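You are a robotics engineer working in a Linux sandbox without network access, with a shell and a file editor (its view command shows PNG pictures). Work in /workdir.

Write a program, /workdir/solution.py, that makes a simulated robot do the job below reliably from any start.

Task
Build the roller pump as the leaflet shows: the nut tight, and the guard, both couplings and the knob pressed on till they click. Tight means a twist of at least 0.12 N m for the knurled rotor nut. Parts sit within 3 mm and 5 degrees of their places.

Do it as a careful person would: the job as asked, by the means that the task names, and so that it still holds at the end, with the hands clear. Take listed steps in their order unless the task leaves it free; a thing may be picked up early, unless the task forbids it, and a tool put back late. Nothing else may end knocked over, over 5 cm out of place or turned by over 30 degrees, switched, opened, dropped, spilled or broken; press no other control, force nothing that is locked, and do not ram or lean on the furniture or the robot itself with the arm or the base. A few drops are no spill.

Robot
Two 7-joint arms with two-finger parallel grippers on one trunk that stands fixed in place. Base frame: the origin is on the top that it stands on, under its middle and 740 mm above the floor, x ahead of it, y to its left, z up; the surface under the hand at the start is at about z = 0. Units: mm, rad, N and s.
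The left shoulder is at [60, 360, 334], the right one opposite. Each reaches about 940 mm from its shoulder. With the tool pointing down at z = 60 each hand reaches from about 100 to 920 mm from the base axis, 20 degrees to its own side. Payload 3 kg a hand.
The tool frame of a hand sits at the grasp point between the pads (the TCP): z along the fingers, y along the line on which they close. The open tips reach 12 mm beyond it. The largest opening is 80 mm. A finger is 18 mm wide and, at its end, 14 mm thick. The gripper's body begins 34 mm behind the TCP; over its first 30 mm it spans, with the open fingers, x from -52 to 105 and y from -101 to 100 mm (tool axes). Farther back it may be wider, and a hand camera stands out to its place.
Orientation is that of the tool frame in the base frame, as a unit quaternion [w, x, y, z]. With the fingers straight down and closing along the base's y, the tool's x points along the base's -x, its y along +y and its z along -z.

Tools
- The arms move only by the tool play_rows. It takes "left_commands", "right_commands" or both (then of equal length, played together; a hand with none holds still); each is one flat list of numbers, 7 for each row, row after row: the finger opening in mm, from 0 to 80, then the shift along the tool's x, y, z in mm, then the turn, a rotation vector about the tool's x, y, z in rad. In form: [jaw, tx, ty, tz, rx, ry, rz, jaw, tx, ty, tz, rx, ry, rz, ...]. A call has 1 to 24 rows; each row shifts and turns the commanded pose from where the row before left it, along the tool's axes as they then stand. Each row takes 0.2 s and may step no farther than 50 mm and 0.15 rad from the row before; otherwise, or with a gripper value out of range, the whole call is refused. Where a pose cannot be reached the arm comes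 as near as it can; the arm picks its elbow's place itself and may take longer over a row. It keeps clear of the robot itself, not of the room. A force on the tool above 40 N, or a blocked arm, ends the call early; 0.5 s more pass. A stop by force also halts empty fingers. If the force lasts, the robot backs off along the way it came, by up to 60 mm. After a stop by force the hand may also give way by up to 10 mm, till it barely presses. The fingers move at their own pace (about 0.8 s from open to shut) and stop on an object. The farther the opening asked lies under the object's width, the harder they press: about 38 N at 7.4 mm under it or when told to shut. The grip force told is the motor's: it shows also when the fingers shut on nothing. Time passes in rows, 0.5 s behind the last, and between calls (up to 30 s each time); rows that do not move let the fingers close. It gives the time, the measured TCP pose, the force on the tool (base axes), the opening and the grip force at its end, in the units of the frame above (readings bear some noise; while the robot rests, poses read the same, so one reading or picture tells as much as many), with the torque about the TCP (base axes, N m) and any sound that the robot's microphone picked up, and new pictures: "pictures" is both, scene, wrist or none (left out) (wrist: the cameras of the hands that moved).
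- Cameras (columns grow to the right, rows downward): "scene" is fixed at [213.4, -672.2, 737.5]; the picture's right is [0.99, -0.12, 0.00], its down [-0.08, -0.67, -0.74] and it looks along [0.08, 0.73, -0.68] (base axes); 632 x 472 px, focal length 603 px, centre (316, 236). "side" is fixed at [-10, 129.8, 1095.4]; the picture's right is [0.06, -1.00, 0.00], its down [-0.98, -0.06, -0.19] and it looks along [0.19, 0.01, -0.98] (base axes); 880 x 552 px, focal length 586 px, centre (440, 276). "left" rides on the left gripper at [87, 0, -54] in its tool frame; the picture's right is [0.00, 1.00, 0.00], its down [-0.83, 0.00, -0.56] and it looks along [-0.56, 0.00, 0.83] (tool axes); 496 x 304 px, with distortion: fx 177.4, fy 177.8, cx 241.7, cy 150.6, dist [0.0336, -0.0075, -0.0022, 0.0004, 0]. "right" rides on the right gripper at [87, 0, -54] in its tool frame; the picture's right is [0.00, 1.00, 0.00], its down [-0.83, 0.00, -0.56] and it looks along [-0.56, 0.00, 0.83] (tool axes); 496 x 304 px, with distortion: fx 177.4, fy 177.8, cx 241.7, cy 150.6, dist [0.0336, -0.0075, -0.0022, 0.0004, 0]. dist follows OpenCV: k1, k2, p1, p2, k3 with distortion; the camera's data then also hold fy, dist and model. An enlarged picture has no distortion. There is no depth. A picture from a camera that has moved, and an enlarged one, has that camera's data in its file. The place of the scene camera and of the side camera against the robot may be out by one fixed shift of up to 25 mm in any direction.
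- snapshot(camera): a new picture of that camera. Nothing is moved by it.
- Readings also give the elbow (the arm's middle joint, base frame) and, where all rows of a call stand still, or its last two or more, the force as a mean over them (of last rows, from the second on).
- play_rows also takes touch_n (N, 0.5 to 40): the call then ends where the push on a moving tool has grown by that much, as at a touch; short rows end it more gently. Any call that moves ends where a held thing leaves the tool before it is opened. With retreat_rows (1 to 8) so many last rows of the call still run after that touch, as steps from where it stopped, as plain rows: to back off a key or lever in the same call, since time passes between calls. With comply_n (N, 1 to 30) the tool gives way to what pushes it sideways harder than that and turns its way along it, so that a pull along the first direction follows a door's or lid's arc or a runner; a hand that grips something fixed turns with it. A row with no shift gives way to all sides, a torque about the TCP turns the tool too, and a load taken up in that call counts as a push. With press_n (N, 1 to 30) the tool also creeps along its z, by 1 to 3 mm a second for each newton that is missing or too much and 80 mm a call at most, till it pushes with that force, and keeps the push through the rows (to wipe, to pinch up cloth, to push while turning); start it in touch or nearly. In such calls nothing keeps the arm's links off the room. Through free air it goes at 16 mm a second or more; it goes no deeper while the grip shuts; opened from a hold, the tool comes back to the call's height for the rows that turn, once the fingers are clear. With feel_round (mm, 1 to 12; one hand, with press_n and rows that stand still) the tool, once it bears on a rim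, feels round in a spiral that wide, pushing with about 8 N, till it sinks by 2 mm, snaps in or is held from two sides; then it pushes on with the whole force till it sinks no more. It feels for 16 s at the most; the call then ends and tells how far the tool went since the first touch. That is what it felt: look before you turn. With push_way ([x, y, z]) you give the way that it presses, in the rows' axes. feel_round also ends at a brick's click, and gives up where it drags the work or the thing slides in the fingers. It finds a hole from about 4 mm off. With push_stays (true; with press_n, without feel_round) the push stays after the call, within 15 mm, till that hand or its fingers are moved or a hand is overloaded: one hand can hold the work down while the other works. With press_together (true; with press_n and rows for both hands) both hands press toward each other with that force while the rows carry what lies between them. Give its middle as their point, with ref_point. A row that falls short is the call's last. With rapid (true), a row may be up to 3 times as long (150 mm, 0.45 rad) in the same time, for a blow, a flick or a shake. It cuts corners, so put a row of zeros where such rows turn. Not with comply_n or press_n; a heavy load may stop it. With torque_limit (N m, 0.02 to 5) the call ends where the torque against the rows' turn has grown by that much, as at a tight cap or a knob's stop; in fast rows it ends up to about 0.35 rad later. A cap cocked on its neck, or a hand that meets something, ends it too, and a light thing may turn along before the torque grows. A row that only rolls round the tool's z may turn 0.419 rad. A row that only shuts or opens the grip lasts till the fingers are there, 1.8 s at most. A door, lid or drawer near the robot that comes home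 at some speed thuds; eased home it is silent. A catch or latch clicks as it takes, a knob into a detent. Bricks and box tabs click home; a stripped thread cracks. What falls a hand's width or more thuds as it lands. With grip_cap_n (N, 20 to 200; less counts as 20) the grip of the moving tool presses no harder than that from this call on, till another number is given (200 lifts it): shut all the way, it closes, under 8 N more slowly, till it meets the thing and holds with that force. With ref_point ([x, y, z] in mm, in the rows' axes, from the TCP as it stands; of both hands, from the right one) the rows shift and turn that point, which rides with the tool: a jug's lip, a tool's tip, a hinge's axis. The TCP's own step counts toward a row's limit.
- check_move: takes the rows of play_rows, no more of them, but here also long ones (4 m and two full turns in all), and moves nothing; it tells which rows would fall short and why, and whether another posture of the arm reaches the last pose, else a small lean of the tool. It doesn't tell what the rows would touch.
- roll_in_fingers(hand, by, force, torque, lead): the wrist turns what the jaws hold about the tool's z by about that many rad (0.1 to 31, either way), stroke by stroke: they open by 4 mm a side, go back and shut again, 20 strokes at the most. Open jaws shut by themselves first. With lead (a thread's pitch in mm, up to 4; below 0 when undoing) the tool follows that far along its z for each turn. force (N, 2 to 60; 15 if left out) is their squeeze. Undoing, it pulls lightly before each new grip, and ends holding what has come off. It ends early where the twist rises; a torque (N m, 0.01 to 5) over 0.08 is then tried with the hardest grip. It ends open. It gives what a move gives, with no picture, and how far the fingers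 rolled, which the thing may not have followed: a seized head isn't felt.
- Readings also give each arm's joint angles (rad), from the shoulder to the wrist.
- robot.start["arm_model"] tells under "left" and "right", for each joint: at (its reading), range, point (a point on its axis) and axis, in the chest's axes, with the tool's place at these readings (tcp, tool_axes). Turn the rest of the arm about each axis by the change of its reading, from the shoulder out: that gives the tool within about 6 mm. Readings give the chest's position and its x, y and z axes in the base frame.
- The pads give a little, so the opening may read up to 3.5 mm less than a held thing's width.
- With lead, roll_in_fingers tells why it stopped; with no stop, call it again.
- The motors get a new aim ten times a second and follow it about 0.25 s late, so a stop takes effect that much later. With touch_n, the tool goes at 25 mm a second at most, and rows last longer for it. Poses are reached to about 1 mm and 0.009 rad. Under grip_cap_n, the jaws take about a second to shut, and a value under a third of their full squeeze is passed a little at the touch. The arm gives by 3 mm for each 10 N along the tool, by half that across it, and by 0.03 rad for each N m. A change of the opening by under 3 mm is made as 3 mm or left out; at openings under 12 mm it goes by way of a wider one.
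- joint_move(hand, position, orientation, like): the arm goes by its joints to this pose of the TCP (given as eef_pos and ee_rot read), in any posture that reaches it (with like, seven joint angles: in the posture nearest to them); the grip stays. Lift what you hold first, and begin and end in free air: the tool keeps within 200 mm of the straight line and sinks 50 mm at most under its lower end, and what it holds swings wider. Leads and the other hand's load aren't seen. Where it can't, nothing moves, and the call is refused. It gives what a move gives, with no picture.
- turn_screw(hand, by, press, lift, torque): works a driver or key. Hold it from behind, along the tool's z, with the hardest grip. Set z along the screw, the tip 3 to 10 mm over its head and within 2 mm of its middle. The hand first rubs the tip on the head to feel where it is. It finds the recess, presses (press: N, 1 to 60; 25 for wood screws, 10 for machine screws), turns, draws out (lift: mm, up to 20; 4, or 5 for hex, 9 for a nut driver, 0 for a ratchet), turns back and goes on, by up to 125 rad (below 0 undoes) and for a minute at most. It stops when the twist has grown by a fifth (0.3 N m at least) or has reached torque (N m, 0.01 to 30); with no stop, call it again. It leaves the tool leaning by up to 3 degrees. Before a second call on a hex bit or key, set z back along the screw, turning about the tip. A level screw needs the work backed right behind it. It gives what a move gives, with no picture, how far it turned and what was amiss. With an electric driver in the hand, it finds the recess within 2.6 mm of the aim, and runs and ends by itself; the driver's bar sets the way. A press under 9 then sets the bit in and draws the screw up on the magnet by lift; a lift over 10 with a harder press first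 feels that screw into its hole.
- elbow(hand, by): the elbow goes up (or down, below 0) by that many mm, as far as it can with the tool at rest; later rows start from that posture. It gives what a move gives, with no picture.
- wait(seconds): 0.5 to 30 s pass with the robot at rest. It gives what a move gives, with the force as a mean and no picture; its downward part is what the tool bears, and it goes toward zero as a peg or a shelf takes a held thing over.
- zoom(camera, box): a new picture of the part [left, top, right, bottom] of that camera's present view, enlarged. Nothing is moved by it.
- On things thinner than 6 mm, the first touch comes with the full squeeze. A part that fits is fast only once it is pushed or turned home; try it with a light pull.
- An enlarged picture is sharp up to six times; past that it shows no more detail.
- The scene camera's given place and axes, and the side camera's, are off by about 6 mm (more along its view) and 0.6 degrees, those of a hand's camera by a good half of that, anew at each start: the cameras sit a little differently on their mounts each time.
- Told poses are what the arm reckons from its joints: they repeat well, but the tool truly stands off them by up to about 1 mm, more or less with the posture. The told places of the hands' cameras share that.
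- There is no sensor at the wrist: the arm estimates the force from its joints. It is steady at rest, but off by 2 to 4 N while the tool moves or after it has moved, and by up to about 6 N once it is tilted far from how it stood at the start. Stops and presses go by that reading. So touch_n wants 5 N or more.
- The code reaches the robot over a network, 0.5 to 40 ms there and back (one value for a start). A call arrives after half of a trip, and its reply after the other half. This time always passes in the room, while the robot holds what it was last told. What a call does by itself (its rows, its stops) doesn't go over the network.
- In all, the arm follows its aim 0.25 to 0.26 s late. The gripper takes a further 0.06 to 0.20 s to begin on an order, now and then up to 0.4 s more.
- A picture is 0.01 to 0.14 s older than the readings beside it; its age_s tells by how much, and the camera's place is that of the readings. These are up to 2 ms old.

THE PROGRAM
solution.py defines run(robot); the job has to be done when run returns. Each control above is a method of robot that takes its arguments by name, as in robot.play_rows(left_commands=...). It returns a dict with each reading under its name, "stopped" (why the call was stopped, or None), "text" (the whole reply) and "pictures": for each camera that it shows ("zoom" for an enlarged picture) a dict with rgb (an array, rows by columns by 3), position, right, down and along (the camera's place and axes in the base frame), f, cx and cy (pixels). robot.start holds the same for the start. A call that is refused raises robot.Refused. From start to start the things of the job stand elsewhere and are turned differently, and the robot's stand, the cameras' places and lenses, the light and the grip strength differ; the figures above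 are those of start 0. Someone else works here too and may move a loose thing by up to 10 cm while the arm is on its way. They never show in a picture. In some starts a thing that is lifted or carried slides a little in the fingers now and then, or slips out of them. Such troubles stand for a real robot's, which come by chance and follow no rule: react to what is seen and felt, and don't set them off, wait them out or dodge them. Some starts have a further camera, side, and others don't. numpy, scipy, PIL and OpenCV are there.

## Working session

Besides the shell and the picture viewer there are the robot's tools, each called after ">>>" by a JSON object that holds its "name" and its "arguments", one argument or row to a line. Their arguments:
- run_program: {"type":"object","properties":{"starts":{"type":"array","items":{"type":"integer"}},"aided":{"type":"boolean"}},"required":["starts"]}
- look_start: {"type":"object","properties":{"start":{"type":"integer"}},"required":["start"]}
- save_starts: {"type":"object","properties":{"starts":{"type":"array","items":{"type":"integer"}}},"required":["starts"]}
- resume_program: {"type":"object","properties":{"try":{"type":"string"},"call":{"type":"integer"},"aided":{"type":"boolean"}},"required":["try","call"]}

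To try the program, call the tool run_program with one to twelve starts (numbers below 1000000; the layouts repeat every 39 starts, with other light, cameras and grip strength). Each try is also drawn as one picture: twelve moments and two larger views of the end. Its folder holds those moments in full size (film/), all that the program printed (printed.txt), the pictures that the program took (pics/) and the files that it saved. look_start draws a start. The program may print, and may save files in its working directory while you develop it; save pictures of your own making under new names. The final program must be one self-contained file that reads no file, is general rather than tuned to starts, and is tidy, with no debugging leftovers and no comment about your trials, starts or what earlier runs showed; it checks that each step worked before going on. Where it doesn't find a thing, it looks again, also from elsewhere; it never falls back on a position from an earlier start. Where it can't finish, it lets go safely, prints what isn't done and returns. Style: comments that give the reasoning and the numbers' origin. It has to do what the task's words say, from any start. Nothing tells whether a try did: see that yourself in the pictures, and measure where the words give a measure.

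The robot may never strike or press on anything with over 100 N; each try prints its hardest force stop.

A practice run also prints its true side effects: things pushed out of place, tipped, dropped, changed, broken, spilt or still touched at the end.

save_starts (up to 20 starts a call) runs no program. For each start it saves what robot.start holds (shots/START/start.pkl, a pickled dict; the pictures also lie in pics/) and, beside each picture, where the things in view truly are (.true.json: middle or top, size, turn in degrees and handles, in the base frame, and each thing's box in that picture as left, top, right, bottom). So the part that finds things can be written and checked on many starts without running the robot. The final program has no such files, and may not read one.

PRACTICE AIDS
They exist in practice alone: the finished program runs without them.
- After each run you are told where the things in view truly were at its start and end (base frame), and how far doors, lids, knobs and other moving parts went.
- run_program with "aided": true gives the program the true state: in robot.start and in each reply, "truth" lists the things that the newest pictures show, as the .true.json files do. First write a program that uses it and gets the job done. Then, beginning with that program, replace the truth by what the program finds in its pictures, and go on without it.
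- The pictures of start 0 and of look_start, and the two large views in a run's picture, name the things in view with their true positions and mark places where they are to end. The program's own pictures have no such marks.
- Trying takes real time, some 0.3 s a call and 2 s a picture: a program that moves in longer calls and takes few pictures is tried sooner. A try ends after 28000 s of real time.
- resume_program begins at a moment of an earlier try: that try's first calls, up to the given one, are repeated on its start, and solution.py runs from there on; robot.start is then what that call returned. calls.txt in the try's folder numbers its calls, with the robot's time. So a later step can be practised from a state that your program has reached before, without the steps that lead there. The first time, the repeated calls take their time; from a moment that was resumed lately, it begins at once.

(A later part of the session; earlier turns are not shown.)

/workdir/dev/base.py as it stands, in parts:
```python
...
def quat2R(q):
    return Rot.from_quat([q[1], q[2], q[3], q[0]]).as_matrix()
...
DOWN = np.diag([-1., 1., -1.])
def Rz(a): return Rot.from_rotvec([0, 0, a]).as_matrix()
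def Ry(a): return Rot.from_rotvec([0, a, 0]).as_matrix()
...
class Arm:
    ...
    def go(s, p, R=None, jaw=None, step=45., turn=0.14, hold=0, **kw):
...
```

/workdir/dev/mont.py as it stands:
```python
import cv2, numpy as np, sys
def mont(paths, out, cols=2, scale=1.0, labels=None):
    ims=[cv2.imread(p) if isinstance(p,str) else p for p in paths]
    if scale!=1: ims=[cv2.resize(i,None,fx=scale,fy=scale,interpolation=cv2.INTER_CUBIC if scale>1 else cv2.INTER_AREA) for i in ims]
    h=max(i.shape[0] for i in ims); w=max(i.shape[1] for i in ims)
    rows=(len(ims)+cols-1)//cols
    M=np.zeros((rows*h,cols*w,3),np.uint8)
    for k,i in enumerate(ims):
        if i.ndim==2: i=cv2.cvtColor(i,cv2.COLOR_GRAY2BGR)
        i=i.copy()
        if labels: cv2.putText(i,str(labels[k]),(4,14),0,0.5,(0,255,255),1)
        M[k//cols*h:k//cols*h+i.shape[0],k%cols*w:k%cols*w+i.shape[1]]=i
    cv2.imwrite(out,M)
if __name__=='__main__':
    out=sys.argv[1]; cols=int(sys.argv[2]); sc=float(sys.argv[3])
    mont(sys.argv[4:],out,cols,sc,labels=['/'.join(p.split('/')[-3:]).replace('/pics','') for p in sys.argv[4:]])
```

>>> {"name": "run_program", "arguments": {
  "starts": [0]
}}

```text
start 0: the program ran to its end; ended at 2 s after 9 calls; force stops 0; side effects: none; picture: runs/003_start0/film.png
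truly, at the start (base frame, mm): pump rotor middle [331.0, 211.0, 16.0], turned 114.0 degrees; nylon roller middle [493.0, 401.0, 9.0], turned 140.0 degrees; nylon roller middle [240.0, 258.0, 9.0], turned 47.0 degrees; nylon roller middle [91.0, 52.0, 9.0], turned -134.0 degrees; nylon roller middle [289.0, 275.0, 9.0], turned 88.0 degrees; rotor plate middle [193.0, 341.0, 4.0], turned -87.0 degrees; hose cassette middle [357.0, 73.0, 25.0], turned -58.0 degrees; knurled rotor nut middle [438.0, 219.0, 7.0], turned -84.0 degrees; rotor guard middle [249.0, -219.0, 12.0], turned 166.0 degrees; inlet coupling middle [140.0, 176.0, 9.0], turned 157.0 degrees; outlet coupling middle [304.0, -74.0, 9.0], turned -158.0 degrees; speed knob middle [382.0, -204.0, 9.0], turned 48.0 degrees; pump leaflet middle [573.0, 34.0, 133.0], turned -89.0 degrees; thumb nut middle [310.0, 555.0, 9.0], turned 90.0 degrees; reading knob middle [385.0, 640.0, 9.0], turned 90.0 degrees; thumb nut middle [310.0, 620.0, 9.0], turned 90.0 degrees
truly, at the end (base frame, mm): pump rotor middle [331.0, 211.0, 16.0], turned 114.0 degrees; nylon roller middle [493.0, 401.0, 9.0], turned 140.0 degrees; nylon roller middle [240.0, 258.0, 9.0], turned 47.0 degrees; nylon roller middle [91.0, 52.0, 9.0], turned -134.0 degrees; nylon roller middle [289.0, 275.0, 9.0], turned 88.0 degrees; rotor plate middle [193.0, 341.0, 4.0], turned -87.0 degrees; hose cassette middle [357.0, 73.0, 25.0], turned -58.0 degrees; knurled rotor nut middle [438.0, 219.0, 7.0], turned -84.0 degrees; rotor guard middle [249.0, -219.0, 12.0], turned 166.0 degrees; inlet coupling middle [140.0, 176.0, 9.0], turned 157.0 degrees; outlet coupling middle [304.0, -74.0, 9.0], turned -158.0 degrees; speed knob middle [382.0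, -204.0, 9.0], turned 48.0 degrees; pump leaflet middle [573.0, 34.0, 133.0], turned -89.0 degrees; thumb nut middle [310.0, 555.0, 9.0], turned 90.0 degrees; reading knob middle [385.0, 640.0, 9.0], turned 90.0 degrees; thumb nut middle [310.0, 620.0, 9.0], turned 90.0 degrees
 -5.061]\nchest position: [0.1, 0.2, 334.1]\nchest axes: [[1.0, 0.0, 0.0], [0.0, 1.0, 0.0], [0.0, 0.0, 1.0]]", 'clock': 2.3, 'left_eef_pos': [425.8, 405.0, 374.1], 'left_ee_rot': [-0.001, 0.002, 1.0, 0.002], 'left_force': [-0.9, 1.1, 1.3], 'left_moment': [-0.11, -0.14, 0.01], 'left_gripper_width': 80.0, 'left_finger_force': 0.0, 'left_joint angles': [-0.098, -0.59, -0.019, 2.529, -0.016, 1.204, -0.112], 'left_elbow': [-47.0, 351.0, 643.0], 'right_eef_pos': [389.4, 33.4, 200.5], 'right_ee_rot': [0.174, 0.001, 0.985, -0.001], 'right_force': [1.6, 0.9, -0.4], 'right_moment': [-0.1, 0.09, 0.09], 'right_gripper_width': 80.0, 'right_finger_force': 0.1, 'right_joint angles': [0.653, 0.042, 0.244, 2.452, -0.614, 0.506, 1.419], 'right_elbow': [122.0, -287.9, 646.0], "right joints allow a turn about the tool's z of": [0.524, -5.061], 'chest position': [0.1, 0.2, 334.1], 'chest axes': [[1.0, 0.0, 0.0], [0.0, 1.0, 0.0], [0.0, 0.0, 1.0]], 'pictures': ['scene', 'right']}
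2.60 times; it has an f, cx and cy of its own
{'position': array([289.8,  32.8, 220.9]), 'right': array([ 0.0024,  1.    , -0.0031]), 'down': array([0.5824, 0.0011, 0.8129]), 'along': array([ 0.8129, -0.0038, -0.5824]), 'f': 460.8, 'cx': 418.0, 'cy': 331.6, 'age_s': 0.019, 'rgb': (305, 496, 3)}
2.60 times; it has an f, cx and cy of its own
{'position': array([289.8,  32.8, 220.9]), 'right': array([ 0.0023,  1.    , -0.0031]), 'down': array([0.5825, 0.0012, 0.8128]), 'along': array([ 0.8128, -0.0037, -0.5825]), 'f': 460.5, 'cx': 61.5, 'cy': 331.4, 'age_s': 0.029, 'rgb': (305, 496, 3)}
2.56 times; it has an f, cx and cy of its own
{'position': array([289.8,  32.7, 220.9]), 'right': array([ 0.0022,  1.    , -0.0032]), 'down': array([0.5826, 0.0013, 0.8127]), 'along': array([ 0.8127, -0.0037, -0.5826]), 'f': 454.0, 'cx': 415.6, 'cy': 78.0, 'age_s': 0.016, 'rgb': (305, 496, 3)}
2.56 times; it has an f, cx and cy of its own
{'position': array([289.8,  32.7, 220.9]), 'right': array([ 0.0022,  1.    , -0.0032]), 'down': array([0.5826, 0.0013, 0.8127]), 'along': array([ 0.8127, -0.0037, -0.5826]), 'f': 454.0, 'cx': 64.0, 'cy': 78.0, 'age_s': 0.016, 'rgb': (305, 496, 3)}
1.20 times; it has an f, cx and cy of its own
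{'position': array([289.8,  32.7, 220.9]), 'right': array([ 0.0021,  1.    , -0.0032]), 'down': array([0.5827, 0.0014, 0.8127]), 'along': array([ 0.8127, -0.0037, -0.5827]), 'f': 212.4, 'cx': 238.8, 'cy': 175.4, 'age_s': 0.026, 'rgb': (305, 496, 3)}
6.13 times; it has an f, cx and cy of its own
taken
```

```bash
cd /workdir; ls -R runs/003_start0; cat runs/003_start0/calls.txt; head -c 3000 runs/003_start0/printed.txt; python3 dev/mont.py view/a.png 3 1.3 runs/003_start0/pics/00[2-9]*.png
```

```text
runs/003_start0:
calls.txt
film
film.png
pics
printed.txt
solution.py

runs/003_start0/film:
00_0s.png
01_0s.png
02_0s.png
03_2s.png
04_2s.png
05_2s.png
06_2s.png
07_2s.png
08_2s.png
09_2s.png
10_2s.png
11_2s.png

runs/003_start0/pics:
000_left.json
000_left.png
000_right.json
000_right.png
000_scene.json
000_scene.png
000_side.json
000_side.png
002_right.json
002_right.png
002_scene.json
002_scene.png
003_zoom.json
003_zoom.png
004_zoom.json
004_zoom.png
005_zoom.json
005_zoom.png
006_zoom.json
006_zoom.png
007_zoom.json
007_zoom.png
008_zoom.json
008_zoom.png
009_right.json
009_right.png
1 1.2 s play_rows
2 2.3 s play_rows
3 2.3 s zoom
4 2.3 s zoom
5 2.3 s zoom
6 2.3 s zoom
7 2.3 s zoom
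8 2.4 s zoom
9 2.4 s snapshot
None
clock: 1.2
left_eef_pos: [425.8, 405.0, 374.1]
left_ee_rot: [-0.001, 0.002, 1.0, 0.002]
left_force: [0.2, 1.0, 1.1]
left_moment: [-0.07, -0.06, 0.0]
left_gripper_width: 80.0
left_finger_force: 0.1
left_joint angles: [-0.098, -0.59, -0.021, 2.529, -0.016, 1.204, -0.112]
left_elbow: [-47.0, 351.0, 643.0]
right_eef_pos: [399.8, 33.4, 299.9]
right_ee_rot: [0.176, 0.001, 0.984, -0.001]
right_force: [-0.9, -0.7, -1.2]
right_moment: [0.13, -0.31, 0.09]
right_gripper_width: 80.0
right_finger_force: 0.0
right_joint angles: [0.682, -0.134, 0.23, 2.375, -0.386, 0.716, 1.187]
right_elbow: [77.0, -322.1, 658.0]
right joints allow a turn about the tool's z of: [0.873, -4.887]
chest position: [0.1, 0.2, 334.1]
chest axes: [[1.0, -0.0001, 0.0], [0.0001, 1.0, 0.0], [0.0, 0.0, 1.0]]
clock: 2.3
left_eef_pos: [425.8, 405.0, 374.1]
left_ee_rot: [-0.001, 0.002, 1.0, 0.002]
left_force: [-0.9, 1.1, 1.3]
left_moment: [-0.11, -0.14, 0.01]
left_gripper_width: 80.0
left_finger_force: 0.0
left_joint angles: [-0.098, -0.59, -0.019, 2.529, -0.016, 1.204, -0.112]
left_elbow: [-47.0, 351.0, 643.0]
right_eef_pos: [389.4, 33.4, 200.5]
right_ee_rot: [0.174, 0.001, 0.985, -0.001]
right_force: [1.6, 0.9, -0.4]
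right_moment: [-0.1, 0.09, 0.09]
right_gripper_width: 80.0
right_finger_force: 0.1
right_joint angles: [0.653, 0.042, 0.244, 2.452, -0.614, 0.506, 1.419]
right_elbow: [122.0, -287.9, 646.0]
right joints allow a turn about the tool's z of: [0.524, -5.061]
chest position: [0.1, 0.2, 334.1]
chest axes: [[1.0, 0.0, 0.0], [0.0, 1.0, 0.0], [0.0, 0.0, 1.0]]
{'stopped': None, 'text': "clock: 2.3\nleft_eef_pos: [425.8, 405.0, 374.1]\nleft_ee_rot: [-0.001, 0.002, 1.0, 0.002]\nleft_force: [-0.9, 1.1, 1.3]\nleft_moment: [-0.11, -0.14, 0.01]\nleft_gripper_width: 80.0\nleft_finger_force: 0.0\nleft_joint angles: [-0.098, -0.59, -0.019, 2.529, -0.016, 1.204, -0.112]\nleft_elbow: [-47.0, 351.0, 643.0]\nright_eef_pos: [389.4, 33.4, 200.5]\nright_ee_rot: [0.174, 0.001, 0.985, -0.001]\nright_force: [1.6, 0.9, -0.4]\nright_moment: [-0.1, 0.09, 0.09]\nright_gripper_width: 80.0\nright_finger_force: 0.1\nright_joint angles: [0.653, 0.042, 0.244, 2.452, -0.614, 0.506, 1.419]\nright_elbow: [122.0, -287.9, 646.0]\nright joints allow a turn about the tool's z of: [0.524, -5.061]\nchest position: [0.1, 0.2, 334.1]\nchest axes: [[1.0, 0.0, 0.0], [0.0, 1.0, 0.0], [0.0, 0.0, 1.0]]", 'clock': 2.3, 'left_eef_pos': [425.8, 405.0, 374.1], 'left_ee_rot': [-0.001, 0.002, 1.0, 0.002], 'left_force': [-0.9, 1.1, 1.3], 'left_moment': [-0.11, -0.14, 0.01], 'left_gripper_width': 80.0, 'left_finger_force': 0.0, 'left_joint angles': [-0.098, -0.59, -0.019, 2.529, -0.016, 1.204, -0.112], 'left_elbow': [-47.0, 351.0, 643.0], 'right_eef_pos': [389.4, 33.4, 200.5], 'right_ee_rot': [0.174, 0.001, 0.985, -0.001], 'right_force': [1.6, 0.9, -0.4], 'right_moment': [-0.1, 0.09, 0.09], 'right_gripper_width': 80.0, 'right_finger_force': 0.1, 'right_joint angles': [0.653, 0.042, 0.244, 2.452, -0.614, 0.506, 1.419], 'right_elbow':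 
```

View /workdir/view/a.png

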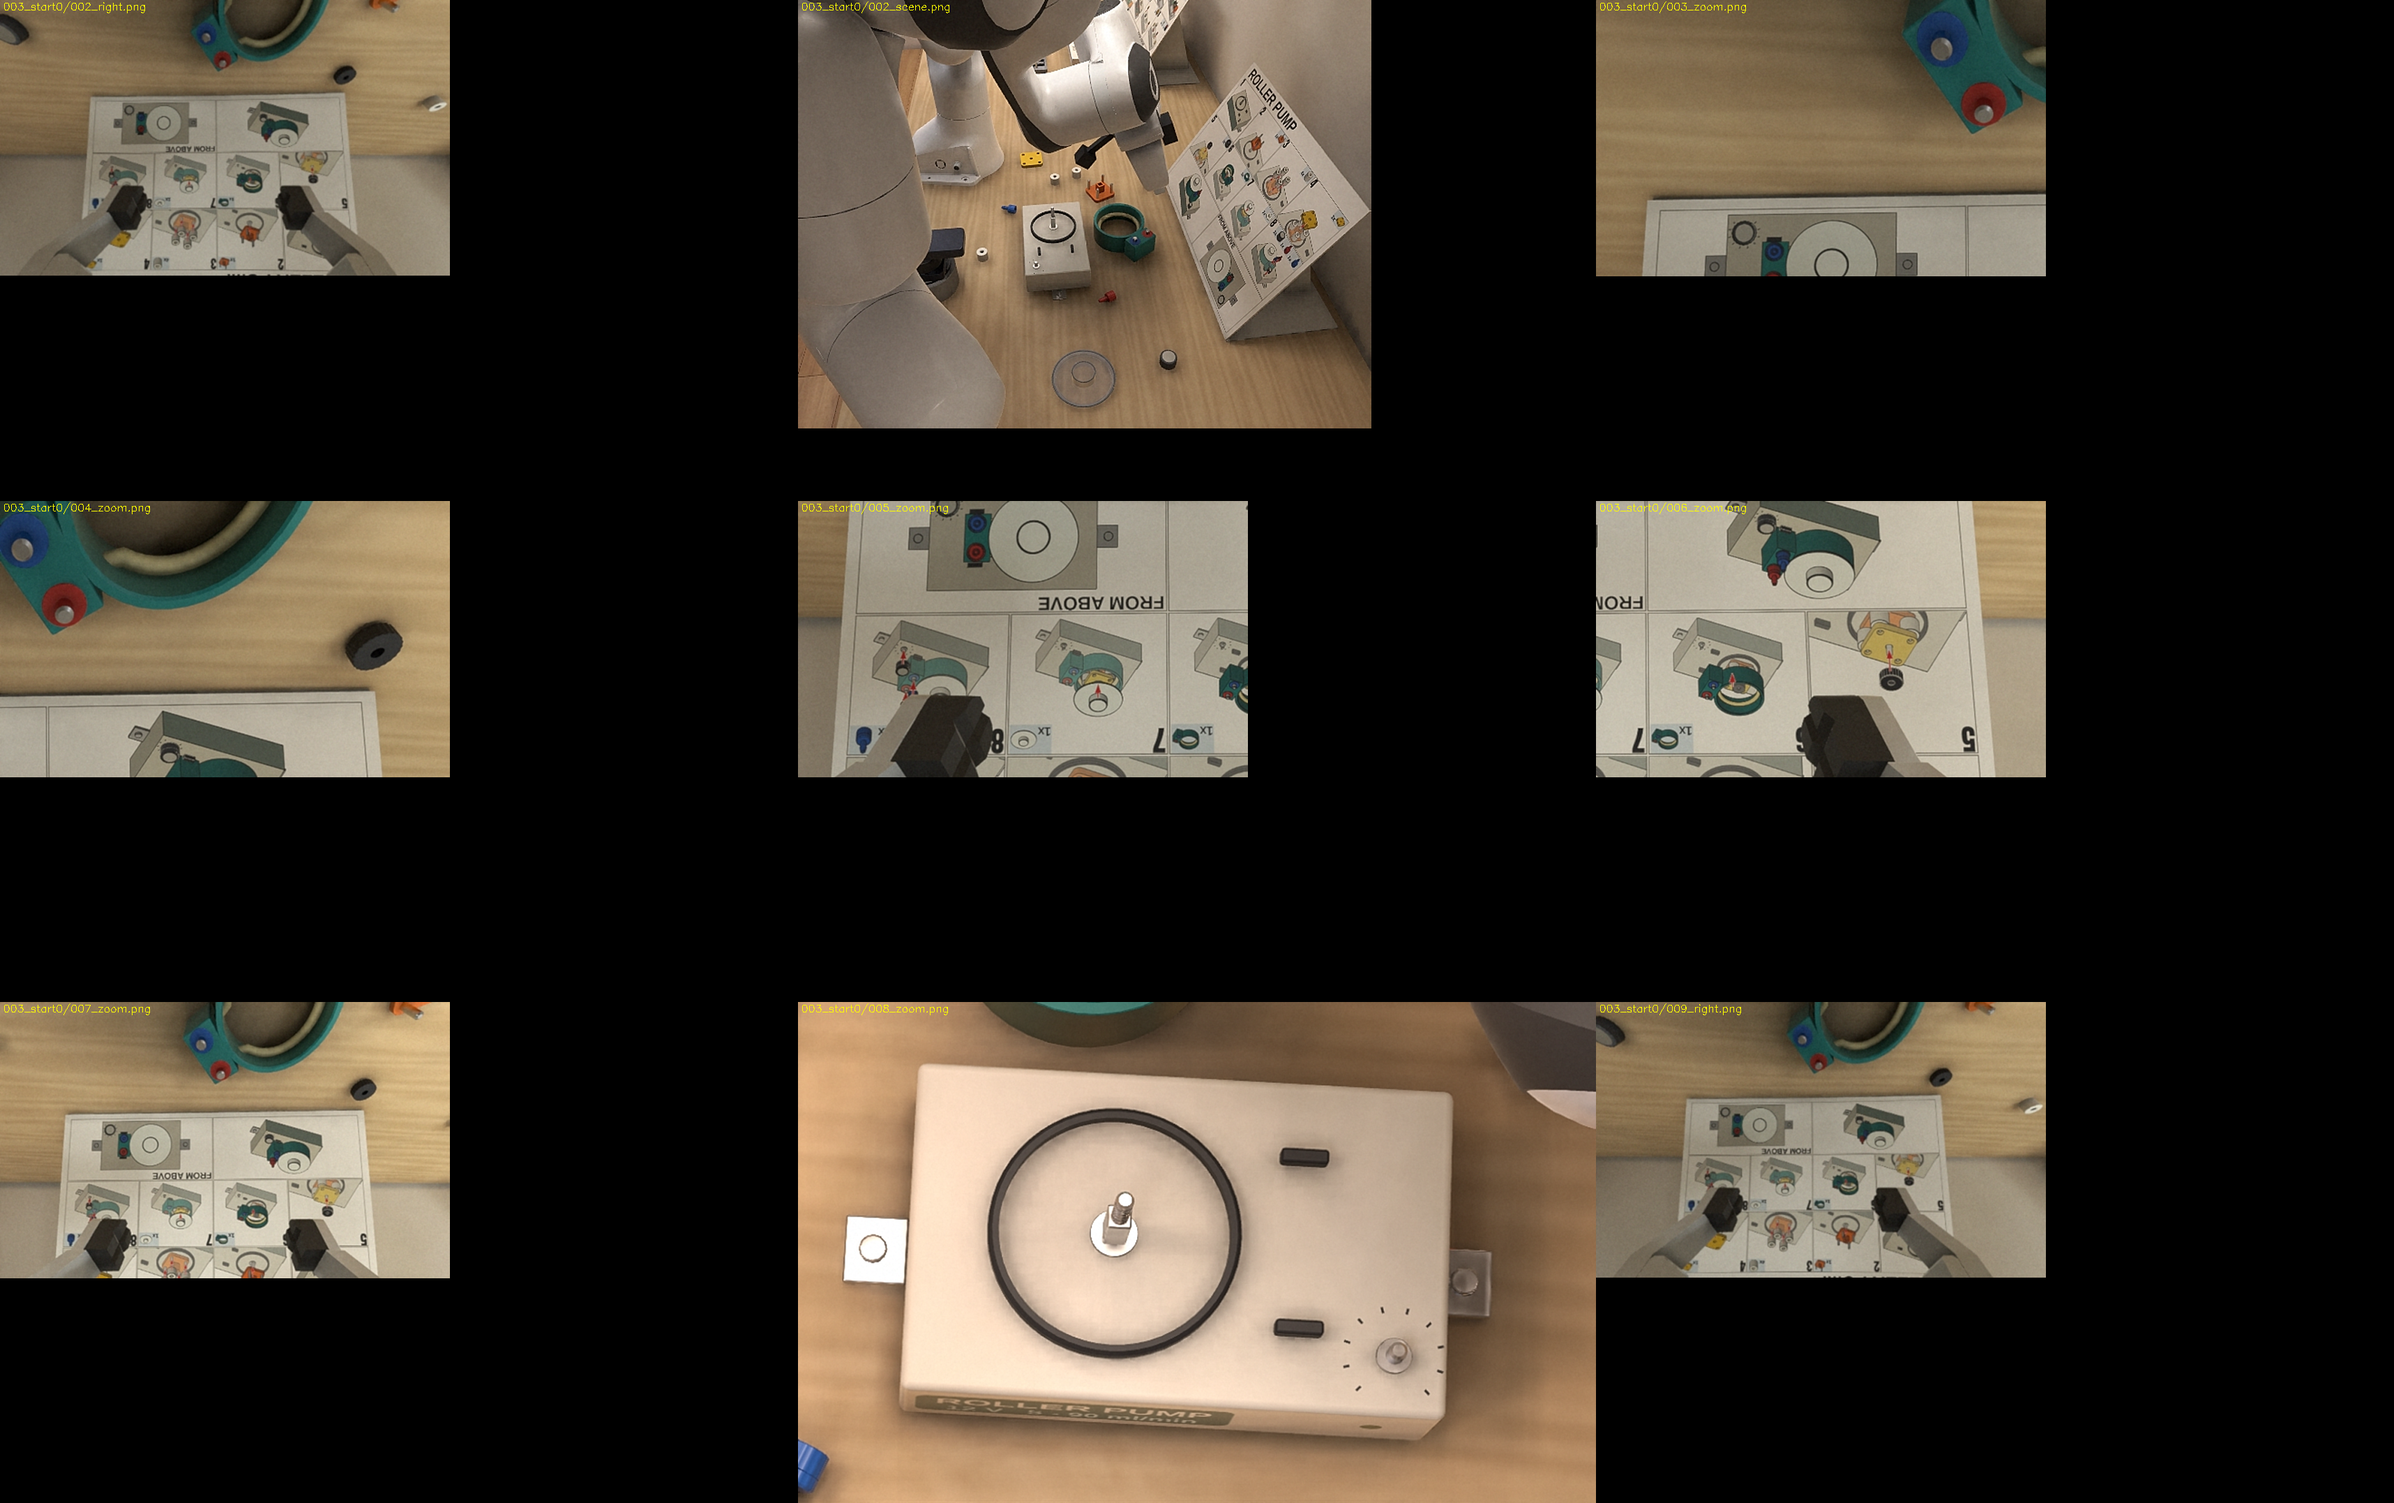

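```bash
cd /workdir; cat >> dev/base.py <<'E'

def proj(pic, P):
    P = np.atleast_2d(np.asarray(P, float)) - pic['position']
    z = P @ pic['along']; x = P @ pic['right'] / z; y = P @ pic['down'] / z
    if 'dist' in pic:
        k1, k2, p1, p2, k3 = pic['dist']; r2 = x * x + y * y; g = 1 + k1 * r2 + k2 * r2 ** 2 + k3 * r2 ** 3
        x, y = x * g + 2 * p1 * x * y + p2 * (r2 + 2 * x * x), y * g + p1 * (r2 + 2 * y * y) + 2 * p2 * x * y
    return np.stack([pic['f'] * x + pic['cx'], pic.get('fy', pic['f']) * y + pic['cy']], -1)
def zoom_at(robot, cam, pic, P, half):
    uv = proj(pic, P)[0]; d = (np.asarray(P) - pic['position']) @ pic['along']
    H, W = pic['rgb'].shape[:2]
    h = half * pic['f'] / d; w = h * W / H
    box = [max(0, uv[0] - w), max(0, uv[1] - h), min(W, uv[0] + w), min(H, uv[1] + h)]
    return robot.zoom(camera=cam, box=[int(round(b)) for b in box])['pictures']['zoom']
E
cat dev/base.py > solution.py; cat >> solution.py <<'E'

def run(robot):
    r = Arm(robot, 'right'); l = Arm(robot, 'left')
    o = r.go([400, 34, 330], DOWN @ Ry(-0.75))
    o = r.go([420, 34, 330], DOWN @ Ry(-0.75), pictures='wrist')
    pic = o['pictures']['right']
    # leaflet face from (477,.,0) to (669,.,265)
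    for row, t in enumerate([0.72, 0.44, 0.16]):
        for y in (-110, -20, 85, 180):
            zoom_at(robot, 'right', pic, [477 + 192 * t, y, 265 * t], 52)
E
```

```text
(no output)
```

>>> {"name": "run_program", "arguments": {
  "starts": [0]
}}

```text
start 0: the program ran to its end; ended at 3 s after 14 calls; force stops 0; side effects: none; picture: runs/004_start0/film.png
truly, at the start (base frame, mm): pump rotor middle [331.0, 211.0, 16.0], turned 114.0 degrees; nylon roller middle [493.0, 401.0, 9.0], turned 140.0 degrees; nylon roller middle [240.0, 258.0, 9.0], turned 47.0 degrees; nylon roller middle [91.0, 52.0, 9.0], turned -134.0 degrees; nylon roller middle [289.0, 275.0, 9.0], turned 88.0 degrees; rotor plate middle [193.0, 341.0, 4.0], turned -87.0 degrees; hose cassette middle [357.0, 73.0, 25.0], turned -58.0 degrees; knurled rotor nut middle [438.0, 219.0, 7.0], turned -84.0 degrees; rotor guard middle [249.0, -219.0, 12.0], turned 166.0 degrees; inlet coupling middle [140.0, 176.0, 9.0], turned 157.0 degrees; outlet coupling middle [304.0, -74.0, 9.0], turned -158.0 degrees; speed knob middle [382.0, -204.0, 9.0], turned 48.0 degrees; pump leaflet middle [573.0, 34.0, 133.0], turned -89.0 degrees; thumb nut middle [310.0, 555.0, 9.0], turned 90.0 degrees; reading knob middle [385.0, 640.0, 9.0], turned 90.0 degrees; thumb nut middle [310.0, 620.0, 9.0], turned 90.0 degrees
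truly, at the end (base frame, mm): pump rotor middle [331.0, 211.0, 16.0], turned 114.0 degrees; nylon roller middle [493.0, 401.0, 9.0], turned 140.0 degrees; nylon roller middle [240.0, 258.0, 9.0], turned 47.0 degrees; nylon roller middle [91.0, 52.0, 9.0], turned -134.0 degrees; nylon roller middle [289.0, 275.0, 9.0], turned 88.0 degrees; rotor plate middle [193.0, 341.0, 4.0], turned -87.0 degrees; hose cassette middle [357.0, 73.0, 25.0], turned -58.0 degrees; knurled rotor nut middle [438.0, 219.0, 7.0], turned -84.0 degrees; rotor guard middle [249.0, -219.0, 12.0], turned 166.0 degrees; inlet coupling middle [140.0, 176.0, 9.0], turned 157.0 degrees; outlet coupling middle [304.0, -74.0, 9.0], turned -158.0 degrees; speed knob middle [382.0, -204.0, 9.0], turned 48.0 degrees; pump leaflet middle [573.0, 34.0, 133.0], turned -89.0 degrees; thumb nut middle [310.0, 555.0, 9.0], turned 90.0 degrees; reading knob middle [385.0, 640.0, 9.0], turned 90.0 degrees; thumb nut middle [310.0, 620.0, 9.0], turned 90.0 degrees
```

```bash
cd /workdir; python3 - <<'E'
import sys; sys.path.insert(0,'dev')
from mont import *
import glob
ps=sorted(glob.glob('runs/004_start0/pics/*zoom.png'))
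ims=[cv2.imread(p)[::-1,::-1] for p in ps]
o=[]
for r in range(3): o+=ims[r*4:r*4+4][::-1]
mont(o,'view/a.png',4,1)
E
```

```text
(no output)
```

View /workdir/view/a.png

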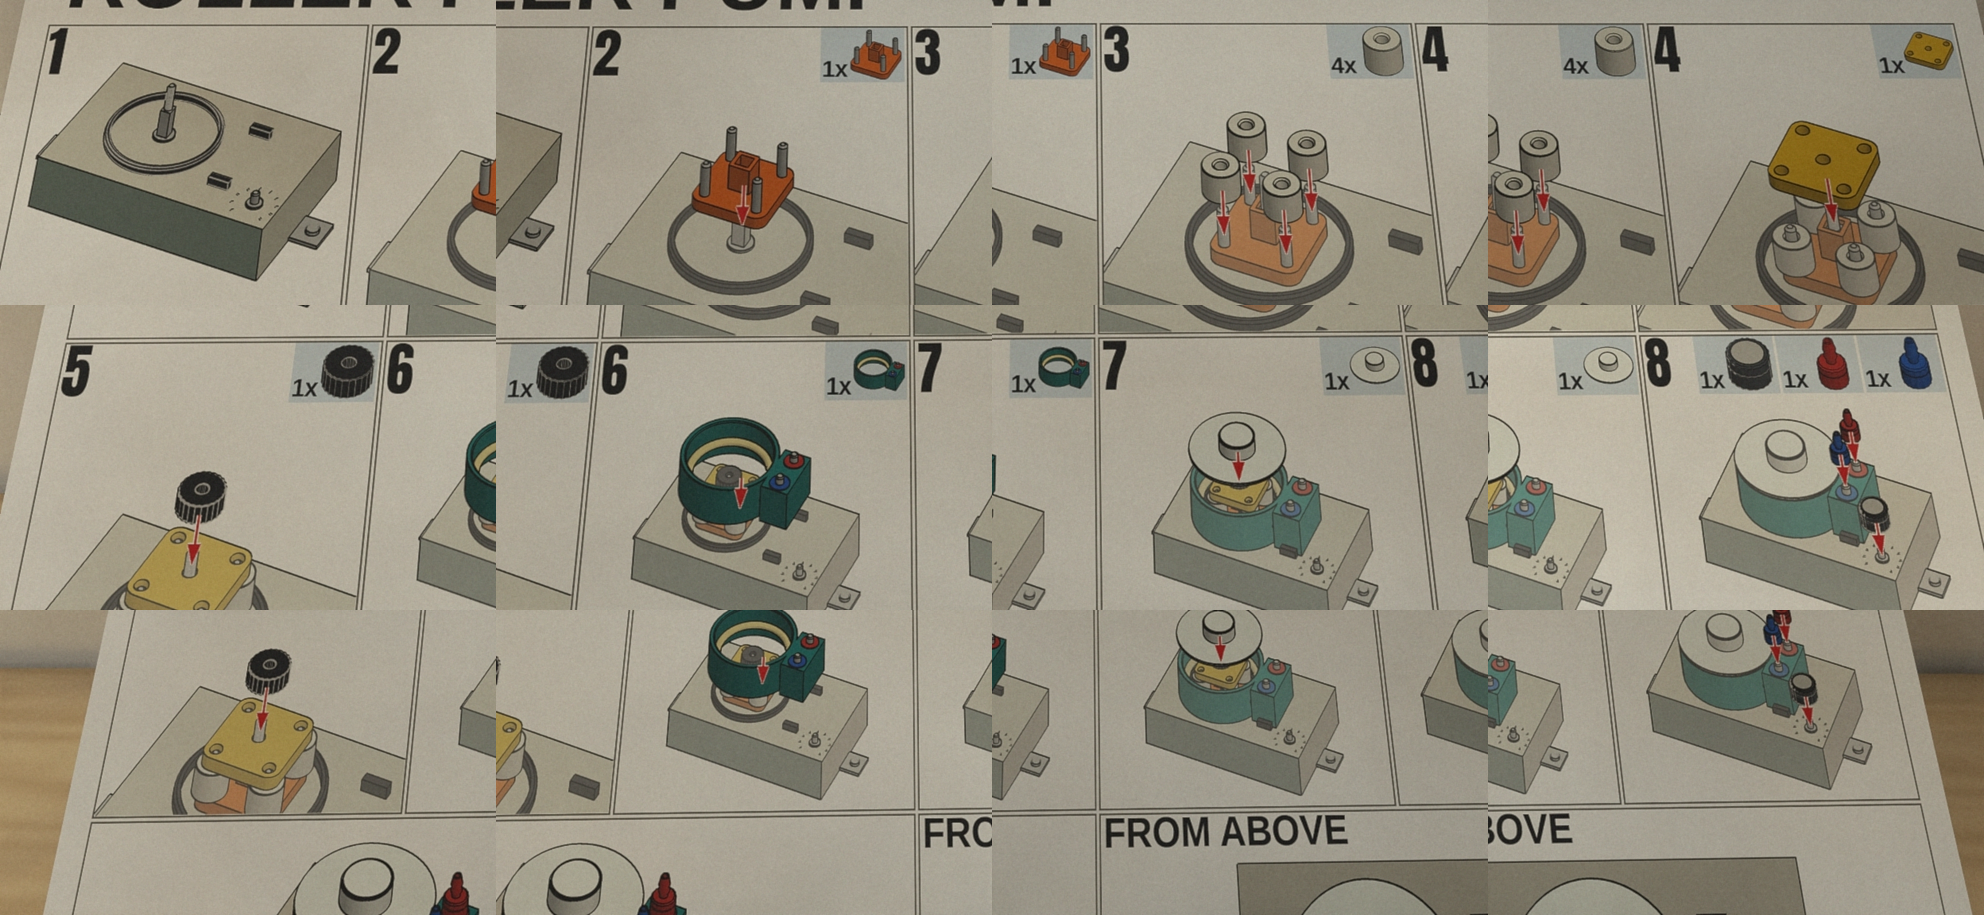

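```bash
cd /workdir
python3 - <<'E'
import pickle, numpy as np, sys
sys.path.insert(0,'dev')
from base import *
np.set_printoptions(precision=3,suppress=True,linewidth=200)
for s in [0,1,2,3,4,8,20,30]:
    st=pickle.load(open(f'shots/{s}/start.pkl','rb'))
    for h in ['left','right']:
        p=st['pictures'][h]; R=quat2R(st[h+'_ee_rot']); t=np.array(st[h+'_eef_pos'])
        print(s,h,R.T@(p['position']-t),R.T@p['along'],p['f'],p['cx'],p['cy'],p['dist'],p['rgb'].shape)
    for c in ['scene','side']:
        p=st['pictures'][c]; print('   ',c,p['position'],p['along'],p['f'],p['rgb'].shape,p.get('dist'))
E
cat dev/base.py > solution.py; cat >> solution.py <<'E'

def run(robot):
    r = Arm(robot, 'right'); l = Arm(robot, 'left')
    side = robot.start['pictures']['side']
    P = np.array([330, -300, 110.])
    r.go([330, -300, 341], DOWN)
    for yaw, jaw in ((0, 80), (np.pi/2, 80), (np.pi/2, 20)):
        o = r.go(P, Rz(yaw) @ DOWN, jaw, hold=4)
        print(o['right_eef_pos'], o['right_ee_rot'], o['right_gripper_width'], o['right_joint angles'])
        zoom_at(robot, 'side', side, P + [0, 0, 90], 130)
        zoom_at(robot, 'side', side, P + [0, 0, 15], 45)
E
```

```text
0 left [ 87.31    0.843 -54.222] [-0.564 -0.002  0.826] 177.4 241.7 150.6 [ 0.034 -0.007 -0.002  0.     0.   ] (304, 496, 3)
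0 right [ 86.6  -0.7 -53.6] [-0.563 -0.002  0.826] 177.4 241.7 150.6 [ 0.034 -0.007 -0.002  0.     0.   ] (304, 496, 3)
    scene [ 213.4 -672.2  737.5] [ 0.085  0.731 -0.677] 603.3 (472, 632, 3) None
    side [ -10.   129.8 1095.4] [ 0.189  0.012 -0.982] 586.1 (552, 880, 3) None
1 left [ 86.801  -0.626 -53.7  ] [-0.563 -0.002  0.826] 177.4 241.7 150.6 [ 0.034 -0.007 -0.002  0.     0.   ] (304, 496, 3)
1 right [ 86.4   0.3 -53.3] [-0.563 -0.001  0.826] 177.4 241.7 150.6 [ 0.034 -0.007 -0.002  0.     0.   ] (304, 496, 3)
    scene [-151.9  315.8  865. ] [ 0.467 -0.495 -0.732] 580.2 (472, 632, 3) None
    side [  214.8 -1027.2   332.4] [ 0.155  0.963 -0.221] 748.2 (552, 880, 3) None
2 left [ 86.2  -0.9 -54.1] [-0.562 -0.001  0.827] 177.4 241.7 150.6 [ 0.034 -0.007 -0.002  0.     0.   ] (304, 496, 3)
2 right [ 86.4   0.9 -53.5] [-0.562 -0.002  0.827] 177.4 241.7 150.6 [ 0.034 -0.007 -0.002  0.     0.   ] (304, 496, 3)
    scene [ 133.4 -787.3  811.1] [ 0.155  0.674 -0.722] 526.6 (472, 632, 3) None
    side [499.9 745.8 388.5] [-0.284 -0.906 -0.315] 667.8 (552, 880, 3) None
3 left [ 86.1   0.6 -54.3] [-0.562  0.     0.827] 177.4 241.7 150.6 [ 0.034 -0.007 -0.002  0.     0.   ] (304, 496, 3)
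3 right [ 86.3    -0.236 -52.199] [-0.561  0.001  0.828] 177.4 241.7 150.6 [ 0.034 -0.007 -0.002  0.     0.   ] (304, 496, 3)
    scene [-168.3  290.4  927.1] [ 0.474 -0.386 -0.791] 503.3 (472, 632, 3) None
    side [590.3 683.8 554.9] [-0.383 -0.787 -0.484] 715.0 (552, 880, 3) None
4 left [ 86.4  -1.1 -54.2] [-0.562  0.002  0.827] 177.4 241.7 150.6 [ 0.034 -0.007 -0.002  0.     0.   ] (304, 496, 3)
4 right [ 86.4   0.6 -53.2] [-0.562  0.002  0.827] 177.4 241.7 150.6 [ 0.034 -0.007 -0.002  0.     0.   ] (304, 496, 3)
    scene [-246.7 -281.2  910.8] [ 0.51   0.408 -0.757] 494.5 (472, 632, 3) None
    side [ 508.3 -741.3  328.1] [-0.32   0.922 -0.216] 738.0 (552, 880, 3) None
8 left [ 86.902  -1.026 -54.   ] [-0.563  0.001  0.826] 177.4 241.7 150.6 [ 0.034 -0.007 -0.002  0.     0.   ] (304, 496, 3)
8 right [ 86.4   0.4 -53.5] [-0.564  0.002  0.826] 177.4 241.7 150.6 [ 0.034 -0.007 -0.002  0.     0.   ] (304, 496, 3)
    scene [434.  504.1 853.6] [-0.152 -0.541 -0.827] 567.7 (472, 632, 3) None
    side [ -673.3 -1370.1   878.7] [ 0.529  0.729 -0.434] 758.3 (552, 880, 3) None
20 left [ 86.403  -1.227 -54.2  ] [-0.563 -0.     0.827] 177.4 241.7 150.6 [ 0.034 -0.007 -0.002  0.     0.   ] (304, 496, 3)
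20 right [ 86.209   0.835 -53.326] [-0.563 -0.001  0.827] 177.4 241.7 150.6 [ 0.034 -0.007 -0.002  0.     0.   ] (304, 496, 3)
    scene [ 513.  -568.3  662.8] [-0.297  0.699 -0.65 ] 506.7 (472, 632, 3) None
    side [ 46.5 948.5 431.7] [ 0.217 -0.911 -0.351] 695.0 (552, 880, 3) None
30 left [ 86.4   0.9 -53.9] [-0.562 -0.     0.827] 177.4 241.7 150.6 [ 0.034 -0.007 -0.002  0.     0.   ] (304, 496, 3)
30 right [ 87.   -0.4 -53.4] [-0.562 -0.     0.827] 177.4 241.7 150.6 [ 0.034 -0.007 -0.002  0.     0.   ] (304, 496, 3)
    scene [ 228.8 -733.9  642.8] [ 0.179  0.786 -0.591] 532.8 (472, 632, 3) None
    side [ -233.7 -1454.2   695.7] [ 0.299  0.894 -0.333] 758.3 (552, 880, 3) None
```

>>> {"name": "run_program", "arguments": {
  "starts": [1]
}}

```text
start 1: the program ran to its end; ended at 11 s after 10 calls; force stops 0; side effects: none; picture: runs/005_start1/film.png
truly, at the start (base frame, mm): pump rotor middle [177.0, -92.0, 16.0], turned -102.0 degrees; nylon roller middle [335.0, 69.0, 9.0], turned 58.0 degrees; nylon roller middle [300.0, 221.0, 9.0], turned 98.0 degrees; nylon roller middle [350.0, 135.0, 9.0], turned 163.0 degrees; nylon roller middle [457.0, -5.0, 9.0], turned -2.0 degrees; rotor plate middle [202.0, 64.0, 4.0], turned 80.0 degrees; hose cassette middle [432.0, -198.0, 25.0], turned -21.0 degrees; knurled rotor nut middle [205.0, 5.0, 7.0], turned -106.0 degrees; rotor guard middle [336.0, -361.0, 12.0], turned -89.0 degrees; inlet coupling middle [385.0, -18.0, 9.0], turned 164.0 degrees; outlet coupling middle [323.0, -473.0, 9.0], turned 107.0 degrees; speed knob middle [247.0, -335.0, 9.0], turned -31.0 degrees; pump leaflet middle [619.0, -150.0, 133.0], turned -90.0 degrees
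truly, at the end (base frame, mm): pump rotor middle [177.0, -92.0, 16.0], turned -102.0 degrees; nylon roller middle [335.0, 69.0, 9.0], turned 58.0 degrees; nylon roller middle [300.0, 221.0, 9.0], turned 98.0 degrees; nylon roller middle [350.0, 135.0, 9.0], turned 163.0 degrees; nylon roller middle [457.0, -5.0, 9.0], turned -2.0 degrees; rotor plate middle [202.0, 64.0, 4.0], turned 80.0 degrees; hose cassette middle [432.0, -198.0, 25.0], turned -21.0 degrees; knurled rotor nut middle [205.0, 5.0, 7.0], turned -106.0 degrees; rotor guard middle [336.0, -361.0, 12.0], turned -89.0 degrees; inlet coupling middle [385.0, -18.0, 9.0], turned 164.0 degrees; outlet coupling middle [323.0, -473.0, 9.0], turned 107.0 degrees; speed knob middle [247.0, -335.0, 9.0], turned -31.0 degrees; pump leaflet middle [619.0, -150.0, 133.0], turned -90.0 degrees
[330.4, -300.5, 109.8] [0.0, -0.001, 1.0, 0.0] 80.0 [-0.721, -0.543, 1.295, 3.018, 1.112, 0.586, -0.504]
[329.6, -300.3, 109.7] [-0.002, -0.706, 0.708, 0.001] 80.0 [-0.641, -0.454, 1.185, 3.033, 0.991, 0.506, -1.993]
[329.6, -300.3, 109.7] [-0.002, -0.706, 0.708, 0.001] 20.2 [-0.641, -0.454, 1.185, 3.033, 0.991, 0.506, -1.993]
```

```bash
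cd /workdir; python3 dev/mont.py view/a.png 2 0.9 runs/005_start1/pics/*zoom.png; cat runs/005_start1/pics/*zoom.json
```

```text
{"position": [214.8, -1027.2, 332.4], "right": [0.9873, -0.159, 0.0], "down": [-0.0351, -0.218, -0.9753], "along": [0.1551, 0.9629, -0.2208], "f": 1582.5, "cx": 443.2, "cy": 346.9, "age_s": 0.075}{"position": [214.8, -1027.2, 332.4], "right": [0.9873, -0.159, 0.0], "down": [-0.0351, -0.218, -0.9753], "along": [0.1551, 0.9629, -0.2208], "f": 4693.5, "cx": 452.5, "cy": 31.4, "age_s": 0.049}{"position": [214.8, -1027.2, 332.4], "right": [0.9873, -0.159, 0.0], "down": [-0.0351, -0.218, -0.9753], "along": [0.1551, 0.9629, -0.2208], "f": 1582.5, "cx": 443.2, "cy": 346.9, "age_s": 0.047}{"position": [214.8, -1027.2, 332.4], "right": [0.9873, -0.159, 0.0], "down": [-0.0351, -0.218, -0.9753], "along": [0.1551, 0.9629, -0.2208], "f": 4693.5, "cx": 452.5, "cy": 31.4, "age_s": 0.087}{"position": [214.8, -1027.2, 332.4], "right": [0.9873, -0.159, 0.0], "down": [-0.0351, -0.218, -0.9753], "along": [0.1551, 0.9629, -0.2208], "f": 1582.5, "cx": 443.2, "cy": 346.9, "age_s": 0.067}{"position": [214.8, -1027.2, 332.4], "right": [0.9873, -0.159, 0.0], "down": [-0.0351, -0.218, -0.9753], "along": [0.1551, 0.9629, -0.2208], "f": 4693.5, "cx": 452.5, "cy": 31.4, "age_s": 0.051}
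```

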